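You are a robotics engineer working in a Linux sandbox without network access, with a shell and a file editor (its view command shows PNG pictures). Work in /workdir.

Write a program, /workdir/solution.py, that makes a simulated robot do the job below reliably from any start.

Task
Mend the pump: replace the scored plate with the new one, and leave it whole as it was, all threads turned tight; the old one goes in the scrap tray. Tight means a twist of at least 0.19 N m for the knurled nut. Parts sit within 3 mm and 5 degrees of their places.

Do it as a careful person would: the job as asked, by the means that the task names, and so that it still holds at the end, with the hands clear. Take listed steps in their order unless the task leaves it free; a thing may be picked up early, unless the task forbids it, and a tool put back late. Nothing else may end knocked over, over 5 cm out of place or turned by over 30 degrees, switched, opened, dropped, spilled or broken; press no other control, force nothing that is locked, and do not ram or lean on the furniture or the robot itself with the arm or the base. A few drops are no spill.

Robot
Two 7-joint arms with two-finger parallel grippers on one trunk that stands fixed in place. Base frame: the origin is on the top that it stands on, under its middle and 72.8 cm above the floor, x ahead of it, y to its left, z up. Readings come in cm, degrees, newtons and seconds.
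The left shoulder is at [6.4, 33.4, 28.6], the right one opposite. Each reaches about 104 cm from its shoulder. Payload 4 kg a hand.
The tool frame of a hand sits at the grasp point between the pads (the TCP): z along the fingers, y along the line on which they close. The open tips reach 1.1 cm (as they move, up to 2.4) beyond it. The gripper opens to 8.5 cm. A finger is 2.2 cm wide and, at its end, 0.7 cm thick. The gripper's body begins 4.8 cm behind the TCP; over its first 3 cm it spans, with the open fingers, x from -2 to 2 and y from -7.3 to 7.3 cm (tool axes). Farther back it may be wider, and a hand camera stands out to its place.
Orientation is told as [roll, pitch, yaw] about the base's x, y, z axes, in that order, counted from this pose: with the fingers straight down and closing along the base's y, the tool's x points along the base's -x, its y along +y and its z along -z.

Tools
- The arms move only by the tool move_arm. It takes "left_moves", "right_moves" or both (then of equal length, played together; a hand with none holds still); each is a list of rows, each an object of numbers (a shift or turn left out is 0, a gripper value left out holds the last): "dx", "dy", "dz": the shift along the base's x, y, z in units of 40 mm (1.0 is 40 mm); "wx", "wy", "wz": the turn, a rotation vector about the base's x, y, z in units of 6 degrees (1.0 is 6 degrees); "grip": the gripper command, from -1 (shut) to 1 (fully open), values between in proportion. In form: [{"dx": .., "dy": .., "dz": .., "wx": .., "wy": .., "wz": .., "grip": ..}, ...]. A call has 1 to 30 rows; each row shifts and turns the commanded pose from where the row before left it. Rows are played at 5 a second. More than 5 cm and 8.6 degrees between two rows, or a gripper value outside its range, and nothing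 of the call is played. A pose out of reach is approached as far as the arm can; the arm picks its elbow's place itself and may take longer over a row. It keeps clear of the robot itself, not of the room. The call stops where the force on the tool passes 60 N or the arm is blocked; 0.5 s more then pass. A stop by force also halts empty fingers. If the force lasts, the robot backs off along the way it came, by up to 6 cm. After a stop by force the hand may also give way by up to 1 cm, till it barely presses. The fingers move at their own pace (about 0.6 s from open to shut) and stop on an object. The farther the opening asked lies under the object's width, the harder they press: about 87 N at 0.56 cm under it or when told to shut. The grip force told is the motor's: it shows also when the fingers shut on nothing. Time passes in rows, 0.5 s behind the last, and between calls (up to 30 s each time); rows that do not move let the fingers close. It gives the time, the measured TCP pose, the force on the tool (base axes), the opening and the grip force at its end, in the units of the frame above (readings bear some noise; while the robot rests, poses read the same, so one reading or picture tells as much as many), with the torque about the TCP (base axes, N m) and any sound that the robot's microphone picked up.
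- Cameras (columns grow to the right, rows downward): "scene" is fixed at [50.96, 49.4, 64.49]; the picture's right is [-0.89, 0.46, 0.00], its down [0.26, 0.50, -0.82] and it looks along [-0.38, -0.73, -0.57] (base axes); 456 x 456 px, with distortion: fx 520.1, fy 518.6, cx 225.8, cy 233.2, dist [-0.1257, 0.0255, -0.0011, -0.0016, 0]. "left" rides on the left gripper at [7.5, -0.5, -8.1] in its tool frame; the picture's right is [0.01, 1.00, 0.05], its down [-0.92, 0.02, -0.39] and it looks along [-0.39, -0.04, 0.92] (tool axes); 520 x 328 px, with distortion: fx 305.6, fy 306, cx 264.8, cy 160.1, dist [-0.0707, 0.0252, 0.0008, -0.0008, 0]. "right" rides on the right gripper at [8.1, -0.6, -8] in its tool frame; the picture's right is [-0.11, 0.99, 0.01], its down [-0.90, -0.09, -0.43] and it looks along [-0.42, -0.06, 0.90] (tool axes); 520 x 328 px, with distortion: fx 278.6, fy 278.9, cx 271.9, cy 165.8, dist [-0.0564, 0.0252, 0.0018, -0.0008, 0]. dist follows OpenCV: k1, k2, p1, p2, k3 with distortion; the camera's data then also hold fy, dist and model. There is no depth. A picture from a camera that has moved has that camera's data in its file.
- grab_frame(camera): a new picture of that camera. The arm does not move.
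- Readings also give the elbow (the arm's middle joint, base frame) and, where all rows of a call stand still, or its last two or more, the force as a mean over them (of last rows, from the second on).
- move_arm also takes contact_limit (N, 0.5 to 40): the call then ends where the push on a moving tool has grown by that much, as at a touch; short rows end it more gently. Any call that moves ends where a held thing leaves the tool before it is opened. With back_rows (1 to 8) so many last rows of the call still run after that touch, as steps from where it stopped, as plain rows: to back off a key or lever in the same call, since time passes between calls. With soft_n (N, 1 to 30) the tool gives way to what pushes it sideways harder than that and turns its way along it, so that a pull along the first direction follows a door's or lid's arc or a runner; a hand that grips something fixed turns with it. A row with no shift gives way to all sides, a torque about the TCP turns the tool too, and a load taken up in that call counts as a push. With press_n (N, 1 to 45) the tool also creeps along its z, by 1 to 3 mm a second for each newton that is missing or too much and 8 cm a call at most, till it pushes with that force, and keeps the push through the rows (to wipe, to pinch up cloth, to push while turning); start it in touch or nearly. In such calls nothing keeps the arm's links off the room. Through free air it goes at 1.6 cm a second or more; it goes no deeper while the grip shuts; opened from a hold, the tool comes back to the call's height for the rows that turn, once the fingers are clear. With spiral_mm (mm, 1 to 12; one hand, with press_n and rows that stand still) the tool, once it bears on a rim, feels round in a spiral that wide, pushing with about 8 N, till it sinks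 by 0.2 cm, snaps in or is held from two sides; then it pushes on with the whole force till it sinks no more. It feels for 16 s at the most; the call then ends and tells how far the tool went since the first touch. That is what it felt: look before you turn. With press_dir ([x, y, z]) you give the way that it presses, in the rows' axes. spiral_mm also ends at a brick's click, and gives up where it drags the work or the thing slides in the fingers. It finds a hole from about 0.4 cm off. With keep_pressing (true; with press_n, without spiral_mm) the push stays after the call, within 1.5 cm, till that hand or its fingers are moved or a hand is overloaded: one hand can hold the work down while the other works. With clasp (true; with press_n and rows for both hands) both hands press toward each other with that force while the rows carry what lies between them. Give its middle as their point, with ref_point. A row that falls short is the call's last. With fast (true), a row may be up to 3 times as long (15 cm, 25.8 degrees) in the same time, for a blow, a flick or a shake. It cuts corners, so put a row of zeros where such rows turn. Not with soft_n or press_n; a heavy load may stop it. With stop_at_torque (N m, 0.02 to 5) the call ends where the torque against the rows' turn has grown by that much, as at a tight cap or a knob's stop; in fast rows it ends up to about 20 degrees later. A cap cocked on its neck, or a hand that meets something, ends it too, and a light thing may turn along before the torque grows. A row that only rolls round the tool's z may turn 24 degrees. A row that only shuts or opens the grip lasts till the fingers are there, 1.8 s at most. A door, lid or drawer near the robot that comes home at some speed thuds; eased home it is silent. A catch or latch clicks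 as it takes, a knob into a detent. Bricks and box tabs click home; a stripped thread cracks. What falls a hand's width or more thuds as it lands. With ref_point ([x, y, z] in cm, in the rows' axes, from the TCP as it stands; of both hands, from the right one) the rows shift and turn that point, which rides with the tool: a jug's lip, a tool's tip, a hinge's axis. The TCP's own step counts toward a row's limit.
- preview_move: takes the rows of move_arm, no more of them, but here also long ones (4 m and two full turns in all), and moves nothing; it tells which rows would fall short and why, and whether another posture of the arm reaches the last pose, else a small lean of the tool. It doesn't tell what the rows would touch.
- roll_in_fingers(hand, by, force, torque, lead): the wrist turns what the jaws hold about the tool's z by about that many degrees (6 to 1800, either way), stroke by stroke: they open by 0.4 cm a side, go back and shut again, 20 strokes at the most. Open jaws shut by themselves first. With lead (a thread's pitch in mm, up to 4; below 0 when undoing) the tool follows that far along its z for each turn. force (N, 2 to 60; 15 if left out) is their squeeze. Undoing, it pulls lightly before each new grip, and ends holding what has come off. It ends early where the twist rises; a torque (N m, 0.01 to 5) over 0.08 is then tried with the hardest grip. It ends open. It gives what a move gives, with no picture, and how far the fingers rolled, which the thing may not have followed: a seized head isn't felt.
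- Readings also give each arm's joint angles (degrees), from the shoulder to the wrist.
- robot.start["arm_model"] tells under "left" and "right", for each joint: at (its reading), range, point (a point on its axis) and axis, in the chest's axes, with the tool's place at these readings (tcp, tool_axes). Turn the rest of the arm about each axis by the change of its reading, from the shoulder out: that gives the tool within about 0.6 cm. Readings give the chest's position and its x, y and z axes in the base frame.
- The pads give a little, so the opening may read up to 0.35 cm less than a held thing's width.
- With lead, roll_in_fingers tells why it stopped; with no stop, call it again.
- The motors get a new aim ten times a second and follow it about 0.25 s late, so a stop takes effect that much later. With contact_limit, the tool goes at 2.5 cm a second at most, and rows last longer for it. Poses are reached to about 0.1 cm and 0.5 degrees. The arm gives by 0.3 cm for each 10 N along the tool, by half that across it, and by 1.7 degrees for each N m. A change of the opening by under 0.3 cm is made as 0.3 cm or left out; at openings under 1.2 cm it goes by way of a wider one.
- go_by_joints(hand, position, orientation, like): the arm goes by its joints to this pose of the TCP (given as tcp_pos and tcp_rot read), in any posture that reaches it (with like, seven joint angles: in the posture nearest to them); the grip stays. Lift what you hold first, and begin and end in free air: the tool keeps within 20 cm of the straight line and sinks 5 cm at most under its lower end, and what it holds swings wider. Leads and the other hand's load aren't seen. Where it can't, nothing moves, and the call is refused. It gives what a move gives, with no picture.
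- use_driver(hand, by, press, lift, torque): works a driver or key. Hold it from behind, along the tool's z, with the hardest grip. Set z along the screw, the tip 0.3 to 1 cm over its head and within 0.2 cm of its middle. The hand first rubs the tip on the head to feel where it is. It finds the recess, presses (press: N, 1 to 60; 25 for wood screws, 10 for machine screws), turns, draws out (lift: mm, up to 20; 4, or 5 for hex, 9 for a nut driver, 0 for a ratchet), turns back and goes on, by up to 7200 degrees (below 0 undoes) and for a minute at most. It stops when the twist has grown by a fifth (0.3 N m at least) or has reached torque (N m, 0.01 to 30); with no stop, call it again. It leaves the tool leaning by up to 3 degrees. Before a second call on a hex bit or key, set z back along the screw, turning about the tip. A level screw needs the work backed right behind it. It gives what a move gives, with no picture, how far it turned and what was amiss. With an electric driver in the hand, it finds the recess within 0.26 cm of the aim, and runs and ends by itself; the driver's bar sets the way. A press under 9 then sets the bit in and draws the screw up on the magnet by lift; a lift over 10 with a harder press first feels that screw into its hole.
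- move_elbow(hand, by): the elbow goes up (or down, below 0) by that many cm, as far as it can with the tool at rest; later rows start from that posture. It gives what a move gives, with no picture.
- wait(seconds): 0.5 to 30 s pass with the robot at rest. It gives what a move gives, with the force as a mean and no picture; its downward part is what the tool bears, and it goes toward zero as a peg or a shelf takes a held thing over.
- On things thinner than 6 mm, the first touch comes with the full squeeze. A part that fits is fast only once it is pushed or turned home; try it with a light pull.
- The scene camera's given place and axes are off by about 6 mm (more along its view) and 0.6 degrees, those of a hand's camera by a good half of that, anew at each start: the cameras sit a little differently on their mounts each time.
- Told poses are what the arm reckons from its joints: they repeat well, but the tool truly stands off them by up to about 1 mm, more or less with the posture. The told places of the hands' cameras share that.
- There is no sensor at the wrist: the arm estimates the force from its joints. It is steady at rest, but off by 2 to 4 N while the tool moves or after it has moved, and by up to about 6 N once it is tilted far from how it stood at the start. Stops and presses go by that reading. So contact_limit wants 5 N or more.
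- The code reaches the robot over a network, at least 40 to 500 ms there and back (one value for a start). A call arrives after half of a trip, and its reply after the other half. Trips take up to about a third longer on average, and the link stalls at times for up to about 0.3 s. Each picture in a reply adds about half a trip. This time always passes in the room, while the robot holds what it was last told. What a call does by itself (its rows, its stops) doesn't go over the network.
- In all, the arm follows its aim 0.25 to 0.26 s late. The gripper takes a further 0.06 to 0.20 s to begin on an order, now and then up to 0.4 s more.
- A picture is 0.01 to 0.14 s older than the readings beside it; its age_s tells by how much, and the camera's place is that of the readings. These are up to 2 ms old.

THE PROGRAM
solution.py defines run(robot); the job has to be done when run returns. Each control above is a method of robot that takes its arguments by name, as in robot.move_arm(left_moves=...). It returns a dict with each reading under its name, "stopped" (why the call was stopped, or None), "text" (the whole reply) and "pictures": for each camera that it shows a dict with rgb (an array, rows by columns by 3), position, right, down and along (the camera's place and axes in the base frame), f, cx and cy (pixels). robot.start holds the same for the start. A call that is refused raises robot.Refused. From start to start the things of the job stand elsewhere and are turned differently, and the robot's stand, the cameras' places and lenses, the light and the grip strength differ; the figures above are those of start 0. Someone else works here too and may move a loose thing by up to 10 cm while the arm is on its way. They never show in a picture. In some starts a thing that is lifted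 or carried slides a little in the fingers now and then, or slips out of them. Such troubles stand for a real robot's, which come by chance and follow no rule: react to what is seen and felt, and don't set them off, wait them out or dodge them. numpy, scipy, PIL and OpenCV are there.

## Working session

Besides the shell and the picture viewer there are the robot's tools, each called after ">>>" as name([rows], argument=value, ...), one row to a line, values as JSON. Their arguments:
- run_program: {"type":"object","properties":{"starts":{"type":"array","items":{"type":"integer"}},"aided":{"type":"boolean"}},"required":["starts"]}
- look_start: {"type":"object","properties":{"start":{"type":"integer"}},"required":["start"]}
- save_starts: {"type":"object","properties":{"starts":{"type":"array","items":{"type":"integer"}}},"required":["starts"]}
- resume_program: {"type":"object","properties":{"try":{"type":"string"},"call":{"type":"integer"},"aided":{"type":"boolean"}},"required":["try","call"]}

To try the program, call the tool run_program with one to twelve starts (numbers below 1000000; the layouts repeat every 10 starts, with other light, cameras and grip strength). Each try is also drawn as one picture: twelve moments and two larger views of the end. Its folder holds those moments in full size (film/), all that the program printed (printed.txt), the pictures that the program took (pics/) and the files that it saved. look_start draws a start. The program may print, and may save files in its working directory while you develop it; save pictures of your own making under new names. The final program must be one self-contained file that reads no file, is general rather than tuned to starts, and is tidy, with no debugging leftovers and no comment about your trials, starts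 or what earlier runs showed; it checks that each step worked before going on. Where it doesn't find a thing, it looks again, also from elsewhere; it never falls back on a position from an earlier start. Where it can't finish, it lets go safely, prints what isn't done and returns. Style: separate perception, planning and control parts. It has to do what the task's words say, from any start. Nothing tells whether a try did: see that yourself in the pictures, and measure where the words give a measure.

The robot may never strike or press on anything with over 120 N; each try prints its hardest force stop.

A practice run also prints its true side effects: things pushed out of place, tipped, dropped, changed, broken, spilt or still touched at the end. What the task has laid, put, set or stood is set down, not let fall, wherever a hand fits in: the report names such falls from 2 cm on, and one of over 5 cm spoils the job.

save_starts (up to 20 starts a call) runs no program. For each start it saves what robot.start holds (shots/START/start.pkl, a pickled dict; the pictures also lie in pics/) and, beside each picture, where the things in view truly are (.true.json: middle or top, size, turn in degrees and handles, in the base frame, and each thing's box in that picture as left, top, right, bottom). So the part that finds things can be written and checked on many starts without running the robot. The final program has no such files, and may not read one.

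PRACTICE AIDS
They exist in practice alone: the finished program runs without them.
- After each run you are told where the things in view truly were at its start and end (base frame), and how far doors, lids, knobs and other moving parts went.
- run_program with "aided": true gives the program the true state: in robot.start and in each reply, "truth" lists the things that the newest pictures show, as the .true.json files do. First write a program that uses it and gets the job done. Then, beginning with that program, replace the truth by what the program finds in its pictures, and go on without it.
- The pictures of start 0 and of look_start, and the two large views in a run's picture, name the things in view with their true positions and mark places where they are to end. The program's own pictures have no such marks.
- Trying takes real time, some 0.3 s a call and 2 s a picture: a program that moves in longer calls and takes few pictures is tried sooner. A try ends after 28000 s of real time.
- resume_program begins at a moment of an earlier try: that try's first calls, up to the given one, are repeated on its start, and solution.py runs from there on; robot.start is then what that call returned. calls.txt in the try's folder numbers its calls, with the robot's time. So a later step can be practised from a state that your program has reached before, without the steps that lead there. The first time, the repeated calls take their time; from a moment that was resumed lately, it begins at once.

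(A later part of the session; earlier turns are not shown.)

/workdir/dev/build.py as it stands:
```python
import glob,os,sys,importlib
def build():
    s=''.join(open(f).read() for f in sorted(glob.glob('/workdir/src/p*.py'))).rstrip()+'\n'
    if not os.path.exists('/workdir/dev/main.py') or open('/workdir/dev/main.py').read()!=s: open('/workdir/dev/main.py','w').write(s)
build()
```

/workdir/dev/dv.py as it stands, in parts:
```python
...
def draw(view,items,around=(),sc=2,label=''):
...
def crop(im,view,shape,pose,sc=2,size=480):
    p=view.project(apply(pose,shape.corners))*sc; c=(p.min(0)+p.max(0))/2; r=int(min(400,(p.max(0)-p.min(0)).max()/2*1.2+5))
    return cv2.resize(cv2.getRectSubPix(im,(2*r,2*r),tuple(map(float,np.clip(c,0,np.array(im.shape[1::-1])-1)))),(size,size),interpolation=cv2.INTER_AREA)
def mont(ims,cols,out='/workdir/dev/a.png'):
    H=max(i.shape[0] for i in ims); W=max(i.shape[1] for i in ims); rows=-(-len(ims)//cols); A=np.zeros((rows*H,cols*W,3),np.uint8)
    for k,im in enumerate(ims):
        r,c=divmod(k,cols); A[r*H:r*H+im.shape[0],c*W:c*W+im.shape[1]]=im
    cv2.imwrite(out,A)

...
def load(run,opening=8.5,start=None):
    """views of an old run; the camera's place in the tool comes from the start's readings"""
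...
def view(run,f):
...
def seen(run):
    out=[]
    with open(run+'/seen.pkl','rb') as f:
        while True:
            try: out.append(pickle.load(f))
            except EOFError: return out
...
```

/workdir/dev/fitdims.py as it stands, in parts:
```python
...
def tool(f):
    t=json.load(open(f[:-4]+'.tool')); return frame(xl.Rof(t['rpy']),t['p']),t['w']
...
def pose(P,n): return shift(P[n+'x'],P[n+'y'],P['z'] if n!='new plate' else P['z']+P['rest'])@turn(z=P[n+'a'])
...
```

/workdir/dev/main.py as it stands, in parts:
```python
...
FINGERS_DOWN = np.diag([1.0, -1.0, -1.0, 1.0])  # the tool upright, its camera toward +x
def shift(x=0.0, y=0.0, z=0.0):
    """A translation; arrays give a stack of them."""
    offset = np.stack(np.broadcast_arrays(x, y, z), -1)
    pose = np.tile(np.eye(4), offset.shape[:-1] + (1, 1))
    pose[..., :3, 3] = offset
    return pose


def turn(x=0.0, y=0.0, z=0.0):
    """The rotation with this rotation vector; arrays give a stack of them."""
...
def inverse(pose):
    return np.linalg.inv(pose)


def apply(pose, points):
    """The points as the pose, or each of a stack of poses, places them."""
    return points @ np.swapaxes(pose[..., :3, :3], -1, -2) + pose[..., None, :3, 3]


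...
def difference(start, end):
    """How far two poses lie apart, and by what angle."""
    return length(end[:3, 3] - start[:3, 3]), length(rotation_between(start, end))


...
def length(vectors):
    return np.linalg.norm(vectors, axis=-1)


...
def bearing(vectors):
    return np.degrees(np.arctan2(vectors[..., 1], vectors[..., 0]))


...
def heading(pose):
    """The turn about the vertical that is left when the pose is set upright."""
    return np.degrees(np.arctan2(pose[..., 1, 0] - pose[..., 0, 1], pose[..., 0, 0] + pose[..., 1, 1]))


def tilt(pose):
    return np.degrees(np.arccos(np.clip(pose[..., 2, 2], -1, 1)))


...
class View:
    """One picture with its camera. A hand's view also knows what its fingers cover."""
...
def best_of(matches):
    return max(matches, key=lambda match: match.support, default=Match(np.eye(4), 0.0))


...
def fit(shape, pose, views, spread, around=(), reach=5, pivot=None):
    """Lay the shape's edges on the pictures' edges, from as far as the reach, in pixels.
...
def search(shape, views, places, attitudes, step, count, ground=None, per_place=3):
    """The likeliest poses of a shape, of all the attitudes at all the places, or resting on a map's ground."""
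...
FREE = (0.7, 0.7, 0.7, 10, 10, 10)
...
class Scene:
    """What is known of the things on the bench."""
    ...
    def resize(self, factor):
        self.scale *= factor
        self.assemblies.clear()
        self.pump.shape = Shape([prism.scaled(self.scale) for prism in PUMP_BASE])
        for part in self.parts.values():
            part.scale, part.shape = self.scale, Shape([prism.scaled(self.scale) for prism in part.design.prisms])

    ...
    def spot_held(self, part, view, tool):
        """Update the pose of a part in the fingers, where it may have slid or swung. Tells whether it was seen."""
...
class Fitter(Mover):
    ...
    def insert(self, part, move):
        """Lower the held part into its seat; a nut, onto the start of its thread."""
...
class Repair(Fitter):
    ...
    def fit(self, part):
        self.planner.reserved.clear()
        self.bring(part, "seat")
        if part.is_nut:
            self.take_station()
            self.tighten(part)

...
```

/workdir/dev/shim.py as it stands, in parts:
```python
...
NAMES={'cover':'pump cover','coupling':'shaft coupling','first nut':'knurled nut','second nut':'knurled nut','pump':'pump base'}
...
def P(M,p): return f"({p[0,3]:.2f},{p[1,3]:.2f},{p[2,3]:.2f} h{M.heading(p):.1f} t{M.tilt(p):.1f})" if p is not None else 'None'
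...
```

>>> run_program(starts=[260,261,262,263,264,265,266,267,268,269])

```text
start 260: the program ran to its end; ended at 1957 s after 1195 calls; force stops 0; side effects: none; picture: runs/027_start260/film.png
truly, at the start (base frame, cm): new plate middle [12.1, 4.7, 1.0], turned 94.0 degrees; gear case middle [20.1, -22.8, 4.2], turned 94.0 degrees; seal plate middle [20.1, -22.8, 5.3], turned 94.0 degrees; pump cover middle [20.1, -22.8, 6.2], turned 94.0 degrees; shaft coupling middle [20.2, -24.3, 8.4], turned 94.0 degrees; knurled nut middle [19.7, -16.9, 7.7], turned -59.0 degrees; scored plate middle [20.1, -22.8, 3.1], turned 94.0 degrees
truly, at the end (base frame, cm): new plate middle [20.1, -22.9, 3.1], turned 94.0 degrees; gear case middle [20.2, -22.9, 4.2], turned 94.0 degrees; drive gear middle [20.3, -24.4, 6.3], turned 94.0 degrees; idler gear middle [20.0, -21.4, 5.1], turned 111.0 degrees; seal plate middle [20.1, -22.9, 5.3], turned 94.0 degrees; pump cover middle [20.2, -22.9, 6.2], turned 94.0 degrees; shaft coupling middle [20.3, -24.3, 8.4], turned 91.0 degrees; knurled nut middle [20.6, -28.8, 7.6], turned -173.0 degrees; knurled nut middle [19.7, -17.0, 7.6], turned 71.0 degrees; scored plate middle [3.9, -57.6, -0.1], turned -121.0 degrees; scrap tray top [3.8, -57.4, -0.5], turned 59.0 degrees
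The second nut is tight: it bore 0.43 N m.
The first nut is tight: it bore 0.54 N m.
The pump is mended.

start 261: the program ran to its end; ended at 1656 s after 1073 calls; force stops 0; side effects: none; picture: runs/027_start261/film.png
truly, at the start (base frame, cm): new plate middle [9.9, 15.8, 0.5], turned 101.0 degrees; gear case middle [21.8, -10.3, 4.0], turned 102.0 degrees; idler gear middle [21.5, -8.9, 4.8], turned 120.0 degrees; pump cover middle [21.8, -10.3, 5.9], turned 102.0 degrees; shaft coupling middle [22.1, -11.7, 8.0], turned 102.0 degrees; knurled nut middle [23.0, -15.8, 7.4], turned -57.0 degrees; knurled nut middle [20.6, -4.8, 7.4], turned 8.0 degrees; scored plate middle [21.8, -10.3, 2.9], turned 102.0 degrees; scrap tray top [22.1, -34.8, -0.4], turned 90.0 degrees; scrap tray middle [22.1, -34.8, 1.0], turned 90.0 degrees; pump base middle [21.8, -10.3, 3.5], turned 102.0 degrees
truly, at the end (base frame, cm): new plate middle [21.8, -10.4, 2.9], turned 102.0 degrees; gear case middle [21.8, -10.3, 4.0], turned 102.0 degrees; drive gear middle [22.1, -11.7, 6.0], turned 103.0 degrees; idler gear middle [21.5, -8.9, 4.8], turned 121.0 degrees; seal plate middle [21.8, -10.3, 5.0], turned 102.0 degrees; pump cover middle [21.8, -10.4, 5.9], turned 103.0 degrees; shaft coupling middle [22.1, -11.7, 8.0], turned 103.0 degrees; knurled nut middle [23.0, -15.8, 7.2], turned 178.0 degrees; knurled nut middle [20.6, -4.8, 7.2], turned -122.0 degrees; scored plate middle [22.1, -35.0, 0.0], turned 90.0 degrees; scrap tray top [22.1, -34.8, -0.4], turned 90.0 degrees
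The second nut is tight: it bore 0.52 N m.
The first nut is tight: it bore 0.85 N m.
The pump is mended.

start 262: the program ran to its end; ended at 2010 s after 1308 calls; force stops 0; side effects: none; picture: runs/027_start262/film.png
truly, at the start (base frame, cm): new plate middle [39.8, -49.7, 0.9], turned -53.0 degrees; gear case middle [18.0, -31.3, 4.1], turned -52.0 degrees; seal plate middle [18.0, -31.3, 5.1], turned -52.0 degrees; pump cover middle [18.0, -31.3, 6.0], turned -52.0 degrees; shaft coupling middle [17.2, -30.2, 8.1], turned -52.0 degrees; knurled nut middle [14.6, -26.9, 7.3], turned -52.0 degrees; knurled nut middle [21.4, -35.7, 7.4], turned 108.0 degrees; scored plate middle [18.0, -31.3, 3.1], turned -52.0 degrees; scrap tray top [14.6, 4.2, -0.2], turned -48.0 degrees; pump leaflet middle [50.2, -18.2, 12.4], turned -60.0 degrees; plate rest middle [36.6, -42.8, 0.2], turned -102.0 degrees
truly, at the end (base frame, cm): new plate middle [18.1, -31.4, 3.1], turned -53.0 degrees; gear case middle [18.1, -31.3, 4.1], turned -53.0 degrees; drive gear middle [17.2, -30.2, 6.1], turned -53.0 degrees; idler gear middle [18.9, -32.4, 4.9], turned -33.0 degrees; seal plate middle [18.1, -31.3, 5.1], turned -53.0 degrees; pump cover middle [18.1, -31.3, 6.0], turned -53.0 degrees; shaft coupling middle [17.2, -30.2, 8.0], turned -52.0 degrees; knurled nut middle [14.7, -26.9, 7.3], turned -145.0 degrees; knurled nut middle [21.4, -35.7, 7.3], turned 0.0 degrees; scored plate middle [14.6, 4.3, 0.2], turned 138.0 degrees; scrap tray top [14.6, 4.2, -0.2], turned -48.0 degrees
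Trying anew, as the coupling isn't to be seen in the fingers.
Trying anew, as something is in the way of the coupling.
Trying anew, as a part slipped out of the fingers.
The second nut is tight: it bore 0.38 N m.
The first nut is tight: it bore 0.36 N m.
The pump is mended.

start 263: the simulator could not run this start; take another

start 264: the program ran to its end; ended at 1982 s after 1368 calls; force stops 0; side effects: none; picture: runs/027_start264/film.png
truly, at the start (base frame, cm): new plate middle [7.0, 12.3, 0.9], turned 101.0 degrees; gear case middle [18.8, -13.9, 4.4], turned 102.0 degrees; seal plate middle [18.8, -13.9, 5.5], turned 102.0 degrees; pump cover middle [18.8, -13.9, 6.3], turned 102.0 degrees; shaft coupling middle [19.1, -15.4, 8.5], turned 102.0 degrees; knurled nut middle [20.0, -19.6, 7.7], turned -137.0 degrees; knurled nut middle [17.6, -8.3, 7.8], turned 52.0 degrees; scored plate middle [18.8, -13.9, 3.3], turned 102.0 degrees; scrap tray top [22.3, -39.4, -0.1], turned 109.0 degrees; scrap tray middle [22.3, -39.4, 1.2], turned 109.0 degrees
truly, at the end (base frame, cm): new plate middle [18.7, -13.9, 3.3], turned 102.0 degrees; gear case middle [18.6, -13.9, 4.4], turned 102.0 degrees; drive gear middle [18.9, -15.3, 6.4], turned 103.0 degrees; seal plate middle [18.6, -13.8, 5.4], turned 102.0 degrees; pump cover middle [18.6, -13.9, 6.3], turned 102.0 degrees; shaft coupling middle [19.0, -15.2, 8.5], turned 103.0 degrees; knurled nut middle [19.9, -19.5, 7.6], turned 52.0 degrees; knurled nut middle [17.5, -8.2, 7.6], turned -143.0 degrees; scored plate middle [21.8, -38.5, 0.2], turned 110.0 degrees; scrap tray top [22.3, -39.4, -0.1], turned 109.0 degrees
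Trying anew, as the cover isn't where it was.
The second nut is tight: it bore 0.44 N m.
The first nut is tight: it bore 0.41 N m.
The pump is mended.

start 265: the program ran to its end; ended at 1955 s after 1248 calls; force stops 0; side effects: none; picture: runs/027_start265/film.png
truly, at the start (base frame, cm): new plate middle [7.2, 16.1, 0.8], turned 84.0 degrees; gear case middle [10.9, -12.4, 4.4], turned 85.0 degrees; idler gear middle [11.1, -11.0, 5.2], turned 103.0 degrees; pump cover middle [10.9, -12.4, 6.2], turned 85.0 degrees; shaft coupling middle [10.8, -13.8, 8.3], turned 85.0 degrees; knurled nut middle [10.5, -18.0, 7.7], turned -93.0 degrees; knurled nut middle [11.4, -6.8, 7.5], turned 85.0 degrees; scrap tray top [20.9, -40.1, 0.0], turned 86.0 degrees; scrap tray middle [20.9, -40.1, 1.3], turned 86.0 degrees
truly, at the end (base frame, cm): new plate middle [11.0, -12.4, 3.3], turned 86.0 degrees; gear case middle [11.0, -12.4, 4.4], turned 86.0 degrees; drive gear middle [10.9, -13.8, 6.3], turned 85.0 degrees; idler gear middle [11.1, -11.0, 5.2], turned 105.0 degrees; seal plate middle [11.0, -12.4, 5.4], turned 86.0 degrees; pump cover middle [11.0, -12.3, 6.2], turned 86.0 degrees; shaft coupling middle [10.9, -13.7, 8.3], turned 86.0 degrees; knurled nut middle [10.6, -18.0, 7.5], turned 26.0 degrees; knurled nut middle [11.4, -6.8, 7.5], turned 125.0 degrees; scored plate middle [21.0, -39.0, 0.3], turned 86.0 degrees; scrap tray top [21.0, -40.1, 0.0], turned 86.0 degrees
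The second nut is tight: it bore 0.42 N m.
The first nut is tight: it bore 0.52 N m.
The pump is mended.

start 266: the program ran to its end; ended at 2215 s after 1249 calls; force stops 0; side effects: none; picture: runs/027_start266/film.png
truly, at the start (base frame, cm): new plate middle [20.2, -44.6, 1.7], turned -81.0 degrees; gear case middle [11.2, -17.5, 4.8], turned -83.0 degrees; seal plate middle [11.2, -17.5, 5.9], turned -83.0 degrees; pump cover middle [11.2, -17.5, 6.7], turned -83.0 degrees; shaft coupling middle [11.1, -16.1, 8.9], turned -83.0 degrees; knurled nut middle [10.6, -11.8, 8.1], turned -83.0 degrees; knurled nut middle [11.9, -23.2, 8.2], turned 125.0 degrees; scored plate middle [11.2, -17.5, 3.7], turned -83.0 degrees; scrap tray top [17.1, 8.7, 0.3], turned -103.0 degrees; pump leaflet middle [47.5, -25.4, 13.9], turned -85.0 degrees; plate rest middle [19.4, -47.8, 0.8], turned -140.0 degrees
truly, at the end (base frame, cm): new plate middle [11.3, -17.4, 3.7], turned -83.0 degrees; gear case middle [11.4, -17.5, 4.8], turned -83.0 degrees; drive gear middle [11.2, -16.1, 6.8], turned -83.0 degrees; idler gear middle [11.5, -18.9, 5.6], turned -65.0 degrees; seal plate middle [11.3, -17.5, 5.9], turned -83.0 degrees; pump cover middle [11.4, -17.5, 6.7], turned -83.0 degrees; shaft coupling middle [11.2, -16.1, 8.9], turned -83.0 degrees; knurled nut middle [10.7, -11.8, 8.0], turned 159.0 degrees; knurled nut middle [12.0, -23.1, 8.0], turned 72.0 degrees; scored plate middle [17.1, 7.8, 0.7], turned -103.0 degrees; scrap tray top [17.1, 8.7, 0.3], turned -103.0 degrees; scrap tray middle [17.1, 8.7, 1.6], turned -103.0 degrees
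Trying anew, as the new plate isn't where it was.
Trying anew, as the new plate isn't where it was.
The second nut is tight: it bore 0.54 N m.
The first nut is tight: it bore 0.47 N m.
The pump is mended.

start 267: the program ran to its end; ended at 2181 s after 1371 calls; force stops 0; side effects: none; picture: runs/027_start267/film.png
truly, at the start (base frame, cm): new plate middle [12.8, 11.4, 1.5], turned 81.0 degrees; gear case middle [14.9, -17.1, 4.9], turned 82.0 degrees; seal plate middle [14.9, -17.1, 5.9], turned 82.0 degrees; pump cover middle [14.9, -17.1, 6.8], turned 82.0 degrees; shaft coupling middle [14.7, -18.6, 9.1], turned 82.0 degrees; knurled nut middle [14.1, -23.0, 8.5], turned 178.0 degrees; knurled nut middle [15.7, -11.3, 8.3], turned -108.0 degrees; scored plate middle [14.9, -17.1, 3.7], turned 82.0 degrees; scrap tray top [25.4, -47.1, 0.2], turned 96.0 degrees; scrap tray middle [25.4, -47.1, 1.6], turned 96.0 degrees
truly, at the end (base frame, cm): new plate middle [14.8, -17.2, 3.7], turned 82.0 degrees; gear case middle [14.8, -17.2, 4.9], turned 82.0 degrees; drive gear middle [14.6, -18.6, 6.9], turned 83.0 degrees; seal plate middle [14.8, -17.2, 5.9], turned 82.0 degrees; pump cover middle [14.8, -17.2, 6.8], turned 82.0 degrees; shaft coupling middle [14.6, -18.6, 9.0], turned 82.0 degrees; knurled nut middle [14.0, -23.1, 8.2], turned -74.0 degrees; knurled nut middle [15.6, -11.3, 8.2], turned -8.0 degrees; scored plate middle [25.4, -46.1, 0.6], turned 95.0 degrees; scrap tray top [25.4, -47.1, 0.2], turned 96.0 degrees
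Trying anew, as a part slipped out of the fingers.
Trying anew, as the new plate isn't where it was.
Trying anew, as a part slipped out of the fingers.
Trying anew, as a part slipped out of the fingers.
The second nut is tight: it bore 0.72 N m.
The first nut is tight: it bore 0.88 N m.
The pump is mended.

start 268: the program ran to its end; ended at 2194 s after 1153 calls; force stops 0; side effects: none; picture: runs/027_start268/film.png
truly, at the start (base frame, cm): new plate middle [10.6, 3.9, 0.0], turned 99.0 degrees; gear case middle [21.5, -22.6, 4.4], turned 100.0 degrees; seal plate middle [21.5, -22.6, 5.5], turned 100.0 degrees; pump cover middle [21.5, -22.6, 6.4], turned 100.0 degrees; shaft coupling middle [21.8, -24.0, 8.6], turned 100.0 degrees; knurled nut middle [22.6, -28.4, 7.9], turned 70.0 degrees; knurled nut middle [20.5, -16.8, 8.0], turned 102.0 degrees; scored plate middle [21.5, -22.6, 3.3], turned 100.0 degrees; scrap tray middle [18.8, -56.5, 1.3], turned 83.0 degrees
truly, at the end (base frame, cm): new plate middle [21.5, -22.7, 3.3], turned 100.0 degrees; gear case middle [21.5, -22.7, 4.4], turned 99.0 degrees; drive gear middle [21.7, -24.1, 6.5], turned 100.0 degrees; idler gear middle [21.3, -21.2, 5.3], turned 117.0 degrees; seal plate middle [21.5, -22.6, 5.5], turned 100.0 degrees; pump cover middle [21.5, -22.7, 6.4], turned 100.0 degrees; shaft coupling middle [21.7, -24.1, 8.6], turned 104.0 degrees; knurled nut middle [22.5, -28.5, 7.8], turned -113.0 degrees; knurled nut middle [20.5, -16.8, 7.8], turned 156.0 degrees; scored plate middle [18.7, -56.6, 0.2], turned -98.0 degrees
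The second nut is tight: it bore 0.50 N m.
The first nut is tight: it bore 0.48 N m.
The pump is mended.

start 269: the program ran to its end; ended at 1713 s after 1072 calls; force stops 0; side effects: none; picture: runs/027_start269/film.png
truly, at the start (base frame, cm): new plate middle [18.4, -22.6, 0.7], turned -95.0 degrees; gear case middle [14.2, 5.7, 3.9], turned -94.0 degrees; idler gear middle [14.1, 4.3, 4.7], turned -76.0 degrees; seal plate middle [14.2, 5.7, 4.9], turned -94.0 degrees; pump cover middle [14.2, 5.7, 5.7], turned -94.0 degrees; shaft coupling middle [14.3, 7.1, 7.8], turned -94.0 degrees; knurled nut middle [14.6, 11.3, 7.3], turned -163.0 degrees; knurled nut middle [13.9, 0.1, 7.1], turned 105.0 degrees; scored plate middle [14.2, 5.7, 2.8], turned -94.0 degrees; scrap tray top [24.6, 28.8, -0.5], turned -69.0 degrees; pump leaflet middle [44.0, -9.0, 11.8], turned -107.0 degrees; scrap tray middle [24.6, 28.8, 0.9], turned -69.0 degrees
truly, at the end (base frame, cm): new plate middle [14.2, 5.7, 2.8], turned -94.0 degrees; gear case middle [14.2, 5.7, 3.9], turned -94.0 degrees; drive gear middle [14.3, 7.1, 5.8], turned -94.0 degrees; idler gear middle [14.2, 4.3, 4.7], turned -77.0 degrees; seal plate middle [14.3, 5.7, 4.9], turned -94.0 degrees; pump cover middle [14.3, 5.7, 5.7], turned -94.0 degrees; shaft coupling middle [14.3, 7.0, 7.8], turned -94.0 degrees; knurled nut middle [14.6, 11.3, 7.0], turned -45.0 degrees; knurled nut middle [13.9, 0.1, 7.0], turned -167.0 degrees; scored plate middle [24.8, 28.8, -0.1], turned -69.0 degrees; scrap tray top [24.6, 28.8, -0.5], turned -69.0 degrees; pump leaflet middle [44.0, -9.0, 11.8], turned -107.0 degrees
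Trying anew, as the second nut has moved.
The second nut is tight: it bore 0.42 N m.
The first nut is tight: it bore 0.36 N m.
The pump is mended.
```

```bash
cd /workdir && cmp solution.py dev/main.py && ls runs/027_start262 && cat runs/027_start262/printed.txt && sed -n 1,3p runs/027_start262/calls.txt | cut -c1-250 && ls runs/027_start262/pics | grep png | sort -n | sed -n 20,60p | tr '\n' ' '; cat dev/raw.py
```

```text
calls.txt
film
film.png
pics
printed.txt
solution.py
Trying anew, as the coupling isn't to be seen in the fingers.
Trying anew, as something is in the way of the coupling.
Trying anew, as a part slipped out of the fingers.
The second nut is tight: it bore 0.38 N m.
The first nut is tight: it bore 0.36 N m.
The pump is mended.
1 1.0 s move_arm
2 8.7 s go_by_joints
3 11.4 s go_by_joints
081_left.png 085_left.png 090_left.png 095_left.png 106_left.png 110_left.png 113_left.png 118_left.png 122_left.png 125_left.png 128_left.png 136_left.png 142_left.png 149_left.png 153_left.png 159_left.png 161_left.png 166_left.png 172_left.png 174_left.png 177_left.png 179_left.png 181_left.png 183_left.png 185_left.png 187_left.png 191_left.png 196_left.png 200_left.png 206_left.png 210_left.png 216_left.png 220_left.png 224_left.png 227_left.png 232_left.png 235_left.png 240_left.png 243_left.png 248_left.png 251_left.png import sys,glob,cv2,numpy as np
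ims=[]; cols=3; s=1.0
for a in sys.argv[1:]:
    if '_' in a: run=a
    elif a[0]=='c': cols=int(a[1:])
    elif a[0]=='s': s=float(a[1:])
    else:
        im=cv2.imread(glob.glob(f'/workdir/runs/{run}/pics/{int(a):03d}_*.png')[0]); im=cv2.resize(im,None,fx=s,fy=s,interpolation=cv2.INTER_CUBIC); cv2.putText(im,f'{run[9:]} {a}',(3,16),0,0.6,(0,255,255),1); ims.append(im)
H=max(i.shape[0] for i in ims); W=max(i.shape[1] for i in ims); A=np.zeros((-(-len(ims)//cols)*H,cols*W,3),np.uint8)
for k,im in enumerate(ims): r,c=divmod(k,cols); A[r*H:r*H+im.shape[0],c*W:c*W+im.shape[1]]=im
cv2.imwrite('/workdir/dev/a.png',A)
```

```bash
cd /workdir && python dev/raw.py s0.7 c4 027_start262 81 85 90 95 106 110 113 118 122 125 128 136
```

```text
(no output)
```

View /workdir/dev/a.png

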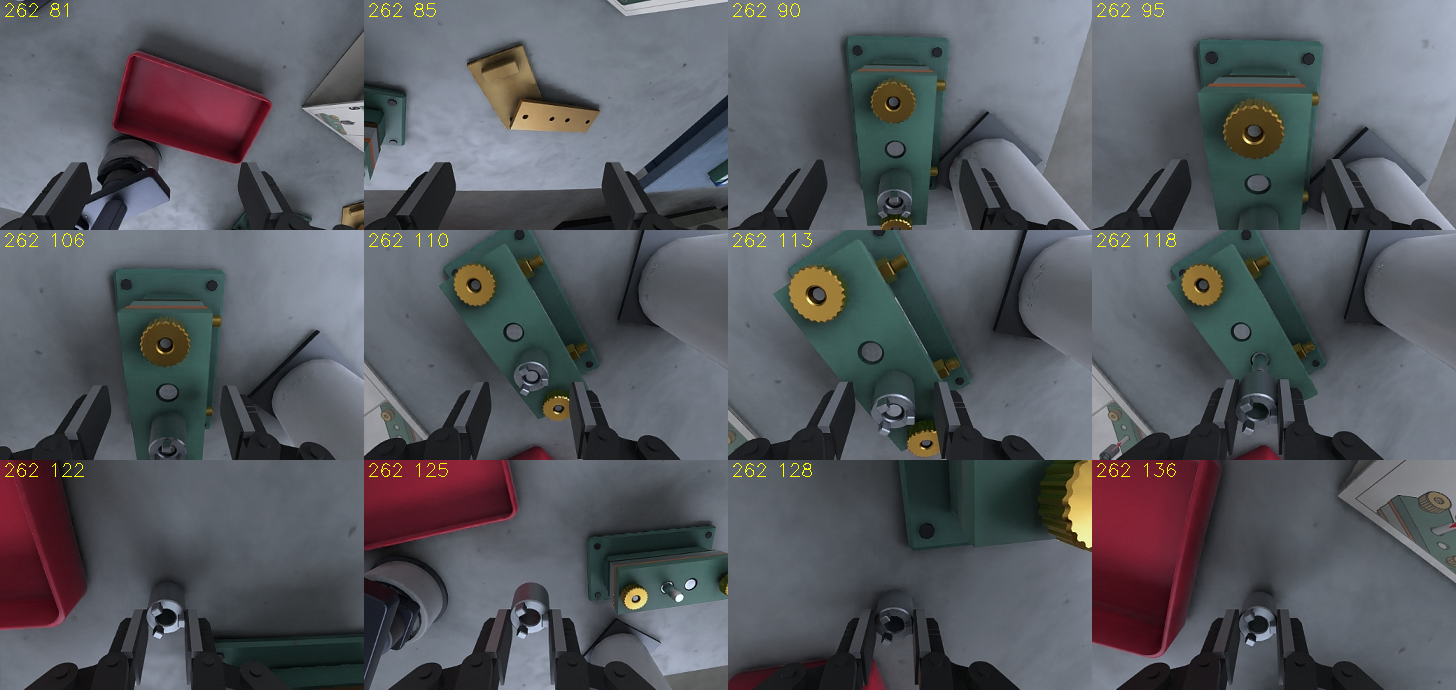

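```bash
cd /workdir && cat dev/dv.py | head -30; cat > /tmp/t.py <<'E'
import sys; sys.path.insert(0,'/workdir/dev')
from dv import *
run='/workdir/runs/027_start262'
def pic(n):
    f=glob.glob(f'{run}/pics/{n:03d}_*.png')[0]; d=json.load(open(f[:-4]+'.json')); d={k:(np.array(v) if isinstance(v,list) else v) for k,v in d.items()}; d['rgb']=cv2.imread(f)[...,::-1].copy(); return d
print({k:v for k,v in pic(118).items() if k!='rgb'})
E
python /tmp/t.py
```

```text
import sys; sys.path.insert(0,'/workdir/dev')
import build, main as M, numpy as np, cv2, json, glob, time, os
from main import *
from types import SimpleNamespace as NS
np.set_printoptions(precision=3,suppress=True,linewidth=170)
def pic(f):
    c=json.load(open(f[:-4]+'.json')); c['rgb']=cv2.imread(f)[...,::-1].copy(); return c
def truth(f):
    try: return json.load(open(f[:-4]+'.true.json')) or []
    except FileNotFoundError: return []
def tpose(t,h=None):
    return shift(*t['centre'][:2],t['centre'][2]-(h or t['size'][2])/2)@turn(z=t['yaw'])
def draw(view,items,around=(),sc=2,label=''):
    im=cv2.resize(view.picture['rgb'][...,::-1],None,fx=sc,fy=sc,interpolation=cv2.INTER_CUBIC).copy()
    cs,_=cv2.findContours(view.clear,cv2.RETR_LIST,cv2.CHAIN_APPROX_SIMPLE); cv2.drawContours(im,[(c*sc).astype(np.int32) for c in cs],-1,(255,128,0),1)
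    for shape,pose in items:
        e=view.edges_of(shape,pose,[t for t in around if t.shape is not shape])
        if not len(e): continue
        p=view.project(apply(pose,e)); o=view.edge_offsets(p,1.5)
        for (u,v),d in zip(p[:,0],o): cv2.circle(im,(int((u+.5)*sc*16-8),int((v+.5)*sc*16-8)),12,(0,255,0) if abs(d)<0.8 else (0,0,255),-1,cv2.LINE_AA,4)
    cv2.putText(im,label,(3,16),0,0.6,(0,255,255),1); return im
def crop(im,view,shape,pose,sc=2,size=480):
    p=view.project(apply(pose,shape.corners))*sc; c=(p.min(0)+p.max(0))/2; r=int(min(400,(p.max(0)-p.min(0)).max()/2*1.2+5))
    return cv2.resize(cv2.getRectSubPix(im,(2*r,2*r),tuple(map(float,np.clip(c,0,np.array(im.shape[1::-1])-1)))),(size,size),interpolation=cv2.INTER_AREA)
def mont(ims,cols,out='/workdir/dev/a.png'):
    H=max(i.shape[0] for i in ims); W=max(i.shape[1] for i in ims); rows=-(-len(ims)//cols); A=np.zeros((rows*H,cols*W,3),np.uint8)
    for k,im in enumerate(ims):
        r,c=divmod(k,cols); A[r*H:r*H+im.shape[0],c*W:c*W+im.shape[1]]=im
    cv2.imwrite(out,A)

{'position': array([ 20.67, -33.34,  21.15]), 'right': array([-0.98, -0.17,  0.06]), 'down': array([-0.13,  0.91,  0.41]), 'along': array([-0.12,  0.39, -0.91]), 'f': 297.4, 'cx': 271.8, 'cy': 163.9, 'fy': 297.5, 'dist': array([-0.11,  0.04, -0.  ,  0.  ,  0.  ]), 'model': 'radial', 'age_s': 0.07}
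```

```bash
cd /workdir && cat > /tmp/t.py <<'E'
import sys; sys.path.insert(0,'/workdir/dev')
from dv import *
run='/workdir/runs/027_start262'
sc=Scene(); sc.resize(0.98); part=sc.parts['coupling']
def V(n):
    v=View(pic(glob.glob(f'{run}/pics/{n:03d}_*.png')[0])); v.white=np.array([118,122,135.]); return v
v0=V(118); h=bearing(-v0.pose[:2,1]-v0.pose[:2,2]); tool0=shift(*v0.eye)@turn(z=h)@FINGERS_DOWN@shift(-7.5,0,8.1); mount=inverse(tool0)@v0.pose
ims=[]
for n in (118,122,125,128,136):
    v=V(n); tool=v.pose@inverse(mount); ms=[]
    for z in np.arange(-5.5,-2,0.4):
        for x in (-.5,0,.5):
            for y in (-.5,0,.5):
                for s in (0,30,60,90): ms.append(fit(part.shape,tool@FINGERS_DOWN@shift(x,y,z)@turn(z=s),[v],FREE))
    m=best_of(ms); rel=inverse(tool@FINGERS_DOWN)@m.pose; print(n,round(m.support,2),rel[:3,3],heading(rel),tilt(rel)); ims.append(crop(draw(v,[(part.shape,m.pose)]),v,part.shape,m.pose,size=300))
mont(ims,5)
E
python /tmp/t.py; cat runs/02[356]*/log.txt | grep "spot_held" | awk '{for(i=1;i<=NF;i++) if($i ~ /x[0-9]+$/){split($i,a,"/"); if(a[2]<0.42) print $1,$3,$4,$i}}' | wc -l; cat runs/02[356]*/log.txt | grep -c "spot_held"; cat runs/02[356]*/log.txt | grep "spot_held" | python -c "
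import sys,re,numpy as np
for l in sys.stdin:
    m=re.search(r'ERR \[(.*?)\]',l)
    if m and np.linalg.norm([float(x) for x in m[1].split()])>0.35: print(l.strip()[:190])
"
```

```text
118 0.27 [ 0.99  0.42 -1.93] 32.11041820259729 4.046260863601
122 0.28 [ 0.28  0.68 -4.64] 32.25653469473428 3.4284782514798895
125 0.2 [ 0.05  0.68 -4.83] 87.41216272333789 4.457870279022038
128 0.28 [ 0.5   0.59 -3.23] 86.19492223859936 1.3483091153913678
136 0.26 [-0.61  0.66 -5.14] 91.92841609876271 2.323077781359519
9
1014
1039_left.png spot_held second nut True 0.48/0.49/0.49x2 held (20.14,-33.79,1.58 h136.4 t1.0)  ERR [-0.06 -0.08 -0.44] yaw 5.4 truetilt 180 0.0s
1724_left.png spot_held coupling True 0.62/0.65/0.65x2 held (31.26,-23.84,3.87 h-131.2 t178.4)  ERR [-0.09 -0.03 -0.82] yaw 53.8 truetilt 1 0.0s
1728_left.png spot_held coupling True 0.54/0.54/0.53x2 held (31.60,-14.60,4.40 h48.6 t89.9)  ERR [0.18 0.84 0.  ] yaw -57.4 truetilt 90 0.0s
1190_left.png spot_held first nut True 0.43/0.48/0.17x19 held (23.92,0.19,1.59 h130.9 t1.8)  ERR [ 0.11 -0.39  0.24] yaw 4.9 truetilt 0 0.1s
175_left.png spot_held coupling True 0.15/0.27/0.16x19 held (36.19,-0.55,1.82 h-69.7 t83.0)  ERR [-0.35 -0.46  0.1 ] yaw -50.7 truetilt 90 0.1s
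458_left.png spot_held seal plate True 0.29/0.39/0.03x19 held (13.26,-19.49,3.93 h-86.6 t91.2)  ERR [ 0.1  -0.61  1.12] yaw 0.4 truetilt 90 0.2s
461_left.png spot_held seal plate True 0.03/0.39/0.03x19 held (8.16,-15.46,3.02 h-84.5 t50.0)  ERR [ 0.75 -0.97  0.79] yaw 2.5 truetilt 49 0.2s
```

```bash
cd /workdir && cp solution.py /tmp/solution_027.py && cat > solution.py <<'E'
import sys; sys.path.insert(0,'/workdir/dev'); import shim
def run(robot): shim.run(robot,most=45,until='first nut')
E
```

```text
(no output)
```

>>> run_program(starts=[262], aided=true)

```text
start 262: the program ran to its end; ended at 210 s after 107 calls; force stops 0; side effects: gp body was pushed out of place; picture: runs/028_start262/film.png
truly, at the start (base frame, cm): new plate middle [39.8, -49.7, 0.9], turned -53.0 degrees; gear case middle [18.0, -31.3, 4.1], turned -52.0 degrees; seal plate middle [18.0, -31.3, 5.1], turned -52.0 degrees; pump cover middle [18.0, -31.3, 6.0], turned -52.0 degrees; shaft coupling middle [17.2, -30.2, 8.1], turned -52.0 degrees; knurled nut middle [14.6, -26.9, 7.3], turned -52.0 degrees; knurled nut middle [21.4, -35.7, 7.4], turned 108.0 degrees; scored plate middle [18.0, -31.3, 3.1], turned -52.0 degrees; scrap tray top [14.6, 4.2, -0.2], turned -48.0 degrees; pump leaflet middle [50.2, -18.2, 12.4], turned -60.0 degrees; plate rest middle [36.6, -42.8, 0.2], turned -102.0 degrees
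truly, at the end (base frame, cm): new plate middle [39.8, -49.7, 0.9], turned -53.0 degrees; gear case middle [21.0, -26.7, 4.1], turned -52.0 degrees; drive gear middle [20.2, -25.6, 6.1], turned -52.0 degrees; seal plate middle [21.0, -26.7, 5.1], turned -52.0 degrees; pump cover middle [21.0, -26.7, 6.0], turned -52.0 degrees; shaft coupling middle [17.9, -13.1, 0.9], turned 7.0 degrees; knurled nut middle [17.6, -22.3, 7.3], turned -52.0 degrees; knurled nut middle [24.4, -31.1, 7.4], turned 108.0 degrees; scored plate middle [21.0, -26.7, 3.1], turned -52.0 degrees; pump base middle [21.0, -26.7, 3.6], turned -52.0 degrees; scrap tray middle [14.6, 4.2, 1.2], turned -48.0 degrees; pump leaflet middle [50.2, -18.2, 12.4], turned -60.0 degrees; plate rest middle [36.6, -42.8, 0.2], turned -102.0 degrees
```

```bash
cd /workdir && cp /tmp/solution_027.py solution.py; grep -A60 "take_off coupling" runs/028_start262/log.txt | grep -v "^      #" | cut -c1-190 | head -30
```

```text
STEP #86 t=179 real=200,315MB take_off coupling
    plan move coupling bench Move(19,left,bench,(18.00,-13.00,-0.59 h7.7 t0.0)) 0.1s
  pick coupling Move(19,left,bench,(18.00,-13.00,-0.59 h7.7 t0.0))
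  close_on coupling (0.00,0.00,2.85 h0.0 t180.0)
    112_left.png spot_pump True 0.65/0.79/0.79x2 (20.99,-26.68,-0.55 h-52.4 t0.0) ERR [-0.01  0.02  0.02] yaw -0.4 truetilt 0 0.1s
    112_left.png spot coupling True 0.67/0.67/0.66x14 seated (20.20,-25.62,6.52 h-49.8 t0.0) rise 0.00 ERR [-0.   -0.02 -0.1 ] yaw 2.2 truetilt 0 0.2s
    115_left.png spot_pump True 0.63/0.78/0.78x2 (20.99,-26.69,-0.57 h-52.4 t0.0) ERR [-0.01  0.01  0.01] yaw -0.4 truetilt 0 0.1s
    115_left.png spot coupling True 0.65/0.66/0.66x14 seated (20.21,-25.63,6.51 h-52.1 t0.0) rise -0.00 ERR [ 0.01 -0.03 -0.11] yaw -0.1 truetilt 0 0.2s
    122_left.png spot_held coupling True 0.57/0.58/0.58x2 held (20.29,-25.59,10.14 h-52.1 t0.0)  ERR [ 0.09  0.01 -0.08] yaw -0.1 truetilt 0 0.0s
    plan move coupling bench Move(19,left,bench,(18.00,-13.00,-0.59 h7.9 t0.0)) 0.0s
  put coupling Move(19,left,bench,(18.00,-13.00,-0.59 h7.9 t0.0))
  set_down coupling Move(19,left,bench,(18.00,-13.00,-0.59 h7.9 t0.0))
    125_left.png spot_held coupling True 0.56/0.64/0.64x2 held (18.13,-12.89,0.68 h7.2 t1.8)  ERR [0.1  0.08 0.05] yaw 1.2 truetilt 2 0.0s
    131_left.png spot coupling True 0.66/0.66/0.66x1 loose (17.93,-12.99,-0.49 h8.1 t0.3)  ERR [0.04 0.11 0.09] yaw 1.1 truetilt 0 0.0s
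STEP #107 t=210 real=234,315MB take_off first nut
STOPPED BY HARNESS
END t=210 real=234
```

```bash
cd /workdir && sed -n 30,60p dev/dv.py; cat > /tmp/t.py <<'E'
import sys; sys.path.insert(0,'/workdir/dev')
from dv import *
import pickle,re
for run in sorted(glob.glob('/workdir/runs/02[0356]_*')):
    last=None
    for l in open(run+'/log.txt'):
        if 'close_on' in l or 'comes_off' in l: last=None
        m=re.search(r'(\d+_\w+).png spot_held (.*?) (True|False) (\S+) held \(([-\d.]+),([-\d.]+),([-\d.]+) h\S+ t([\d.]+).*ERR \[(.*?)\]',l)
        if not m: continue
        tool=pickle.load(open(f'{run}/pics/{m[1]}.pk','rb'))[2]
        import shim
        ts=[t for t in json.load(open(f'{run}/pics/{m[1]}.true.json')) if t['name']==shim.NAMES.get(m[2],m[2]) and 'centre' in t]
        c=min((np.array(t['centre']) for t in ts),key=lambda c:length(c-tool[:3,3])); rel=apply(inverse(tool),c[None])[0]
        if last is not None and length(rel-last)>0.25: print(run[-12:],m[1],m[2],m[4],(rel-last).round(2),'tilt',m[8],'err',m[9])
        last=rel
E
python /tmp/t.py
```

```text
import pickle
def Rof(rpy): return Rotation.from_euler('xyz',rpy,degrees=True).as_matrix()@np.diag([-1.,1,-1])
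def load(run,opening=8.5,start=None):
    """views of an old run; the camera's place in the tool comes from the start's readings"""
    fs=sorted(glob.glob(run+'/pics/*.png')); out=[]
    st=pickle.load(open(f'shots/{start}/start.pkl','rb')) if start is not None else None
    for cam in ('left','right','scene'):
        ps=[(f,pic(f)) for f in fs if cam in f.split('/')[-1]]
        if not ps: continue
        W=white_of([p for f,p in ps])
        if cam!='scene':
            if st: X=inverse(View(st['pictures'][cam],W).pose)@frame(Rof(st[cam+'_tcp_rot']),st[cam+'_tcp_pos'])
            else: c=View(ps[0][1],W).pose; X=inverse(c)@frame(Rof([0,0,0]),c[:3,3]+[8,0,-8.3])
        for f,p in ps:
            v=View(p,W) if cam=='scene' else View(p,W,tool=View(p,W).pose@X,opening=opening); v.f=f; v.cam=cam; out.append(v)
    return sorted(out,key=lambda v:v.f)

import shim
def view(run,f):
    if isinstance(f,int): f=glob.glob(f'{run}/pics/{f:03d}_*.png')[0]
    elif '/' not in f: f=f'{run}/pics/{f}'
    if os.path.exists(f[:-4]+'.pk'):
        w,c,t,o=pickle.load(open(f[:-4]+'.pk','rb'))
        if w is None:
            cam=f[:-4].split('_')[-1]; w=white_of([View(pic(g),None,c,*pickle.load(open(g[:-4]+'.pk','rb'))[2:]) for g in sorted(glob.glob(f'{run}/pics/*_{cam}.png')) if os.path.exists(g[:-4]+'.pk')][:4])
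        v=View(pic(f),w,c,t,o); v.tool=t
    else: v=View(pic(f)); v.white=white_of([v])
    v.f=f; return v
def seen(run):
    out=[]
020_start207 544_left scored plate 0.81/0.83/0.83x2 [ 0.23 -0.09 -0.06] tilt 0.2 err -0.13  0.04 -0.19
020_start208 611_left gear case 0.35/0.82/0.82x19 [-0.1   0.01  0.42] tilt 0.5 err -0.   -0.03 -0.06
020_start208 814_left cover 0.33/0.84/0.84x19 [-0.04  0.02  0.33] tilt 0.2 err  0.   -0.02 -0.06
020_start208 820_left cover 0.33/0.84/0.84x19 [ 0.06 -0.02  0.39] tilt 0.4 err -0.06  0.02  0.02
020_start208 846_left cover 0.14/0.86/0.39x19 [0.16 0.05 0.42] tilt 11.8 err  0.02  0.04 -0.07
020_start209 526_right idler gear 0.51/0.52/0.52x2 [ 7.4  -9.98 -9.3 ] tilt 0.1 err   9.79 -10.11  -2.53
023_start216 818_left second nut 0.13/0.67/0.64x19 [-0.07 -0.03  0.37] tilt 0.6 err -0.01 -0.06 -0.07
023_start219 810_right new plate 0.08/0.82/0.10x19 [ 0.24 -0.03  0.4 ] tilt 9.0 err 0.03 0.05 0.04
023_start219 829_right new plate 0.28/0.69/0.25x19 [0.06 0.16 0.33] tilt 6.0 err -0.02  0.02  0.  
025_start233 1030_right gear case 0.42/0.89/0.39x19 [ 0.01 -0.07  0.25] tilt 0.3 err -0.01 -0.02  0.  
025_start236 1320_left coupling 0.56/0.56/0.56x2 [-0.15  0.18  0.09] tilt 0.3 err  0.06 -0.19  0.14
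026_start240 1310_left coupling 0.58/0.59/0.59x2 [ 0.01  0.27 -0.13] tilt 0.3 err  0.07  0.05 -0.04
026_start242 681_left idler gear 0.28/0.56/0.46x19 [-0.02 -0.11  0.32] tilt 1.1 err -0.07 -0.02 -0.09
026_start244 723_left second nut 0.59/0.59/0.55x2 [-0.    0.26 -0.03] tilt 0.2 err 0.01 0.15 0.01
026_start246 687_right new plate 0.10/0.81/0.16x19 [0.18 0.01 0.22] tilt 1.7 err -0.02  0.13 -0.04
026_start246 773_left gear case 0.22/0.81/0.81x19 [-0.01 -0.01  0.57] tilt 0.5 err -0.05  0.1  -0.01
026_start247 489_left seal plate 0.25/0.82/0.82x19 [ 0.18 -0.06  0.43] tilt 4.3 err  0.01 -0.03 -0.02
```

```bash
cd /workdir && cat > dev/held.py <<'E'
"""how well spot_held gets over a slide"""
import sys; sys.path.insert(0,'/workdir/dev')
from dv import *
import re,collections
from multiprocessing import Pool
def one(run):
    out=[]; rng=np.random.default_rng(1); names={m[1]:m[2] for l in open(run+'/log.txt') for m in [re.search(r'(\S+png) spot_held (.*?) True',l)] if m}
    for f,name,pose,scale,things in seen(run):
        if names.get(f)!=name or tilt(pose)>20: continue
        sc=Scene(); sc.resize(scale); p=sc.parts[name]; v=view(run,f)
        for dz in (0,0.3,0.6,0.9):
            p.pose=shift(z=dz)@v.tool@shift(rng.uniform(-.2,.2)*(dz>0),0,2)@turn(y=rng.uniform(-8,8)*(dz>0))@shift(z=-2)@inverse(v.tool)@pose
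            t=time.process_time(); ok=sc.spot_held(p,v,v.tool); d=difference(p.pose,pose)[0]
            out.append((name.split()[-1],dz,not ok,ok and d>0.25,time.process_time()-t))
    return out
with Pool(8) as P: R=sum(P.map(one,sorted(sum([glob.glob(f'/workdir/runs/{r}_*/seen.pkl') for r in sys.argv[1:]],[]) and [f[:-9] for r in sys.argv[1:] for f in glob.glob(f'/workdir/runs/{r}_*/seen.pkl')])),[])
for n in sorted({r[0] for r in R}):
    print(n.ljust(9),*[f"| {dz}: n{len(g)} lost {sum(r[2] for r in g)} wrong {sum(r[3] for r in g)} {np.mean([r[4] for r in g]):.1f}s" for dz in (0,0.3,0.6,0.9) for g in [[r for r in R if r[:2]==(n,dz)]]])
E
OMP_NUM_THREADS=1 OPENBLAS_NUM_THREADS=1 timeout 550 python dev/held.py 026
```

```text
case      | 0: n45 lost 0 wrong 0 0.0s | 0.3: n45 lost 0 wrong 0 0.2s | 0.6: n45 lost 0 wrong 0 0.2s | 0.9: n45 lost 0 wrong 0 0.2s
coupling  | 0: n44 lost 0 wrong 0 0.0s | 0.3: n44 lost 0 wrong 9 0.1s | 0.6: n44 lost 0 wrong 3 0.1s | 0.9: n44 lost 0 wrong 11 0.1s
cover     | 0: n44 lost 0 wrong 0 0.0s | 0.3: n44 lost 0 wrong 0 0.2s | 0.6: n44 lost 0 wrong 0 0.2s | 0.9: n44 lost 0 wrong 0 0.2s
gear      | 0: n90 lost 0 wrong 0 0.1s | 0.3: n90 lost 0 wrong 1 0.2s | 0.6: n90 lost 0 wrong 2 0.2s | 0.9: n90 lost 0 wrong 5 0.2s
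nut       | 0: n88 lost 0 wrong 0 0.0s | 0.3: n88 lost 0 wrong 8 0.1s | 0.6: n88 lost 0 wrong 9 0.1s | 0.9: n88 lost 0 wrong 24 0.1s
plate     | 0: n92 lost 0 wrong 0 0.0s | 0.3: n92 lost 0 wrong 0 0.2s | 0.6: n92 lost 0 wrong 0 0.2s | 0.9: n92 lost 0 wrong 7 0.2s
```

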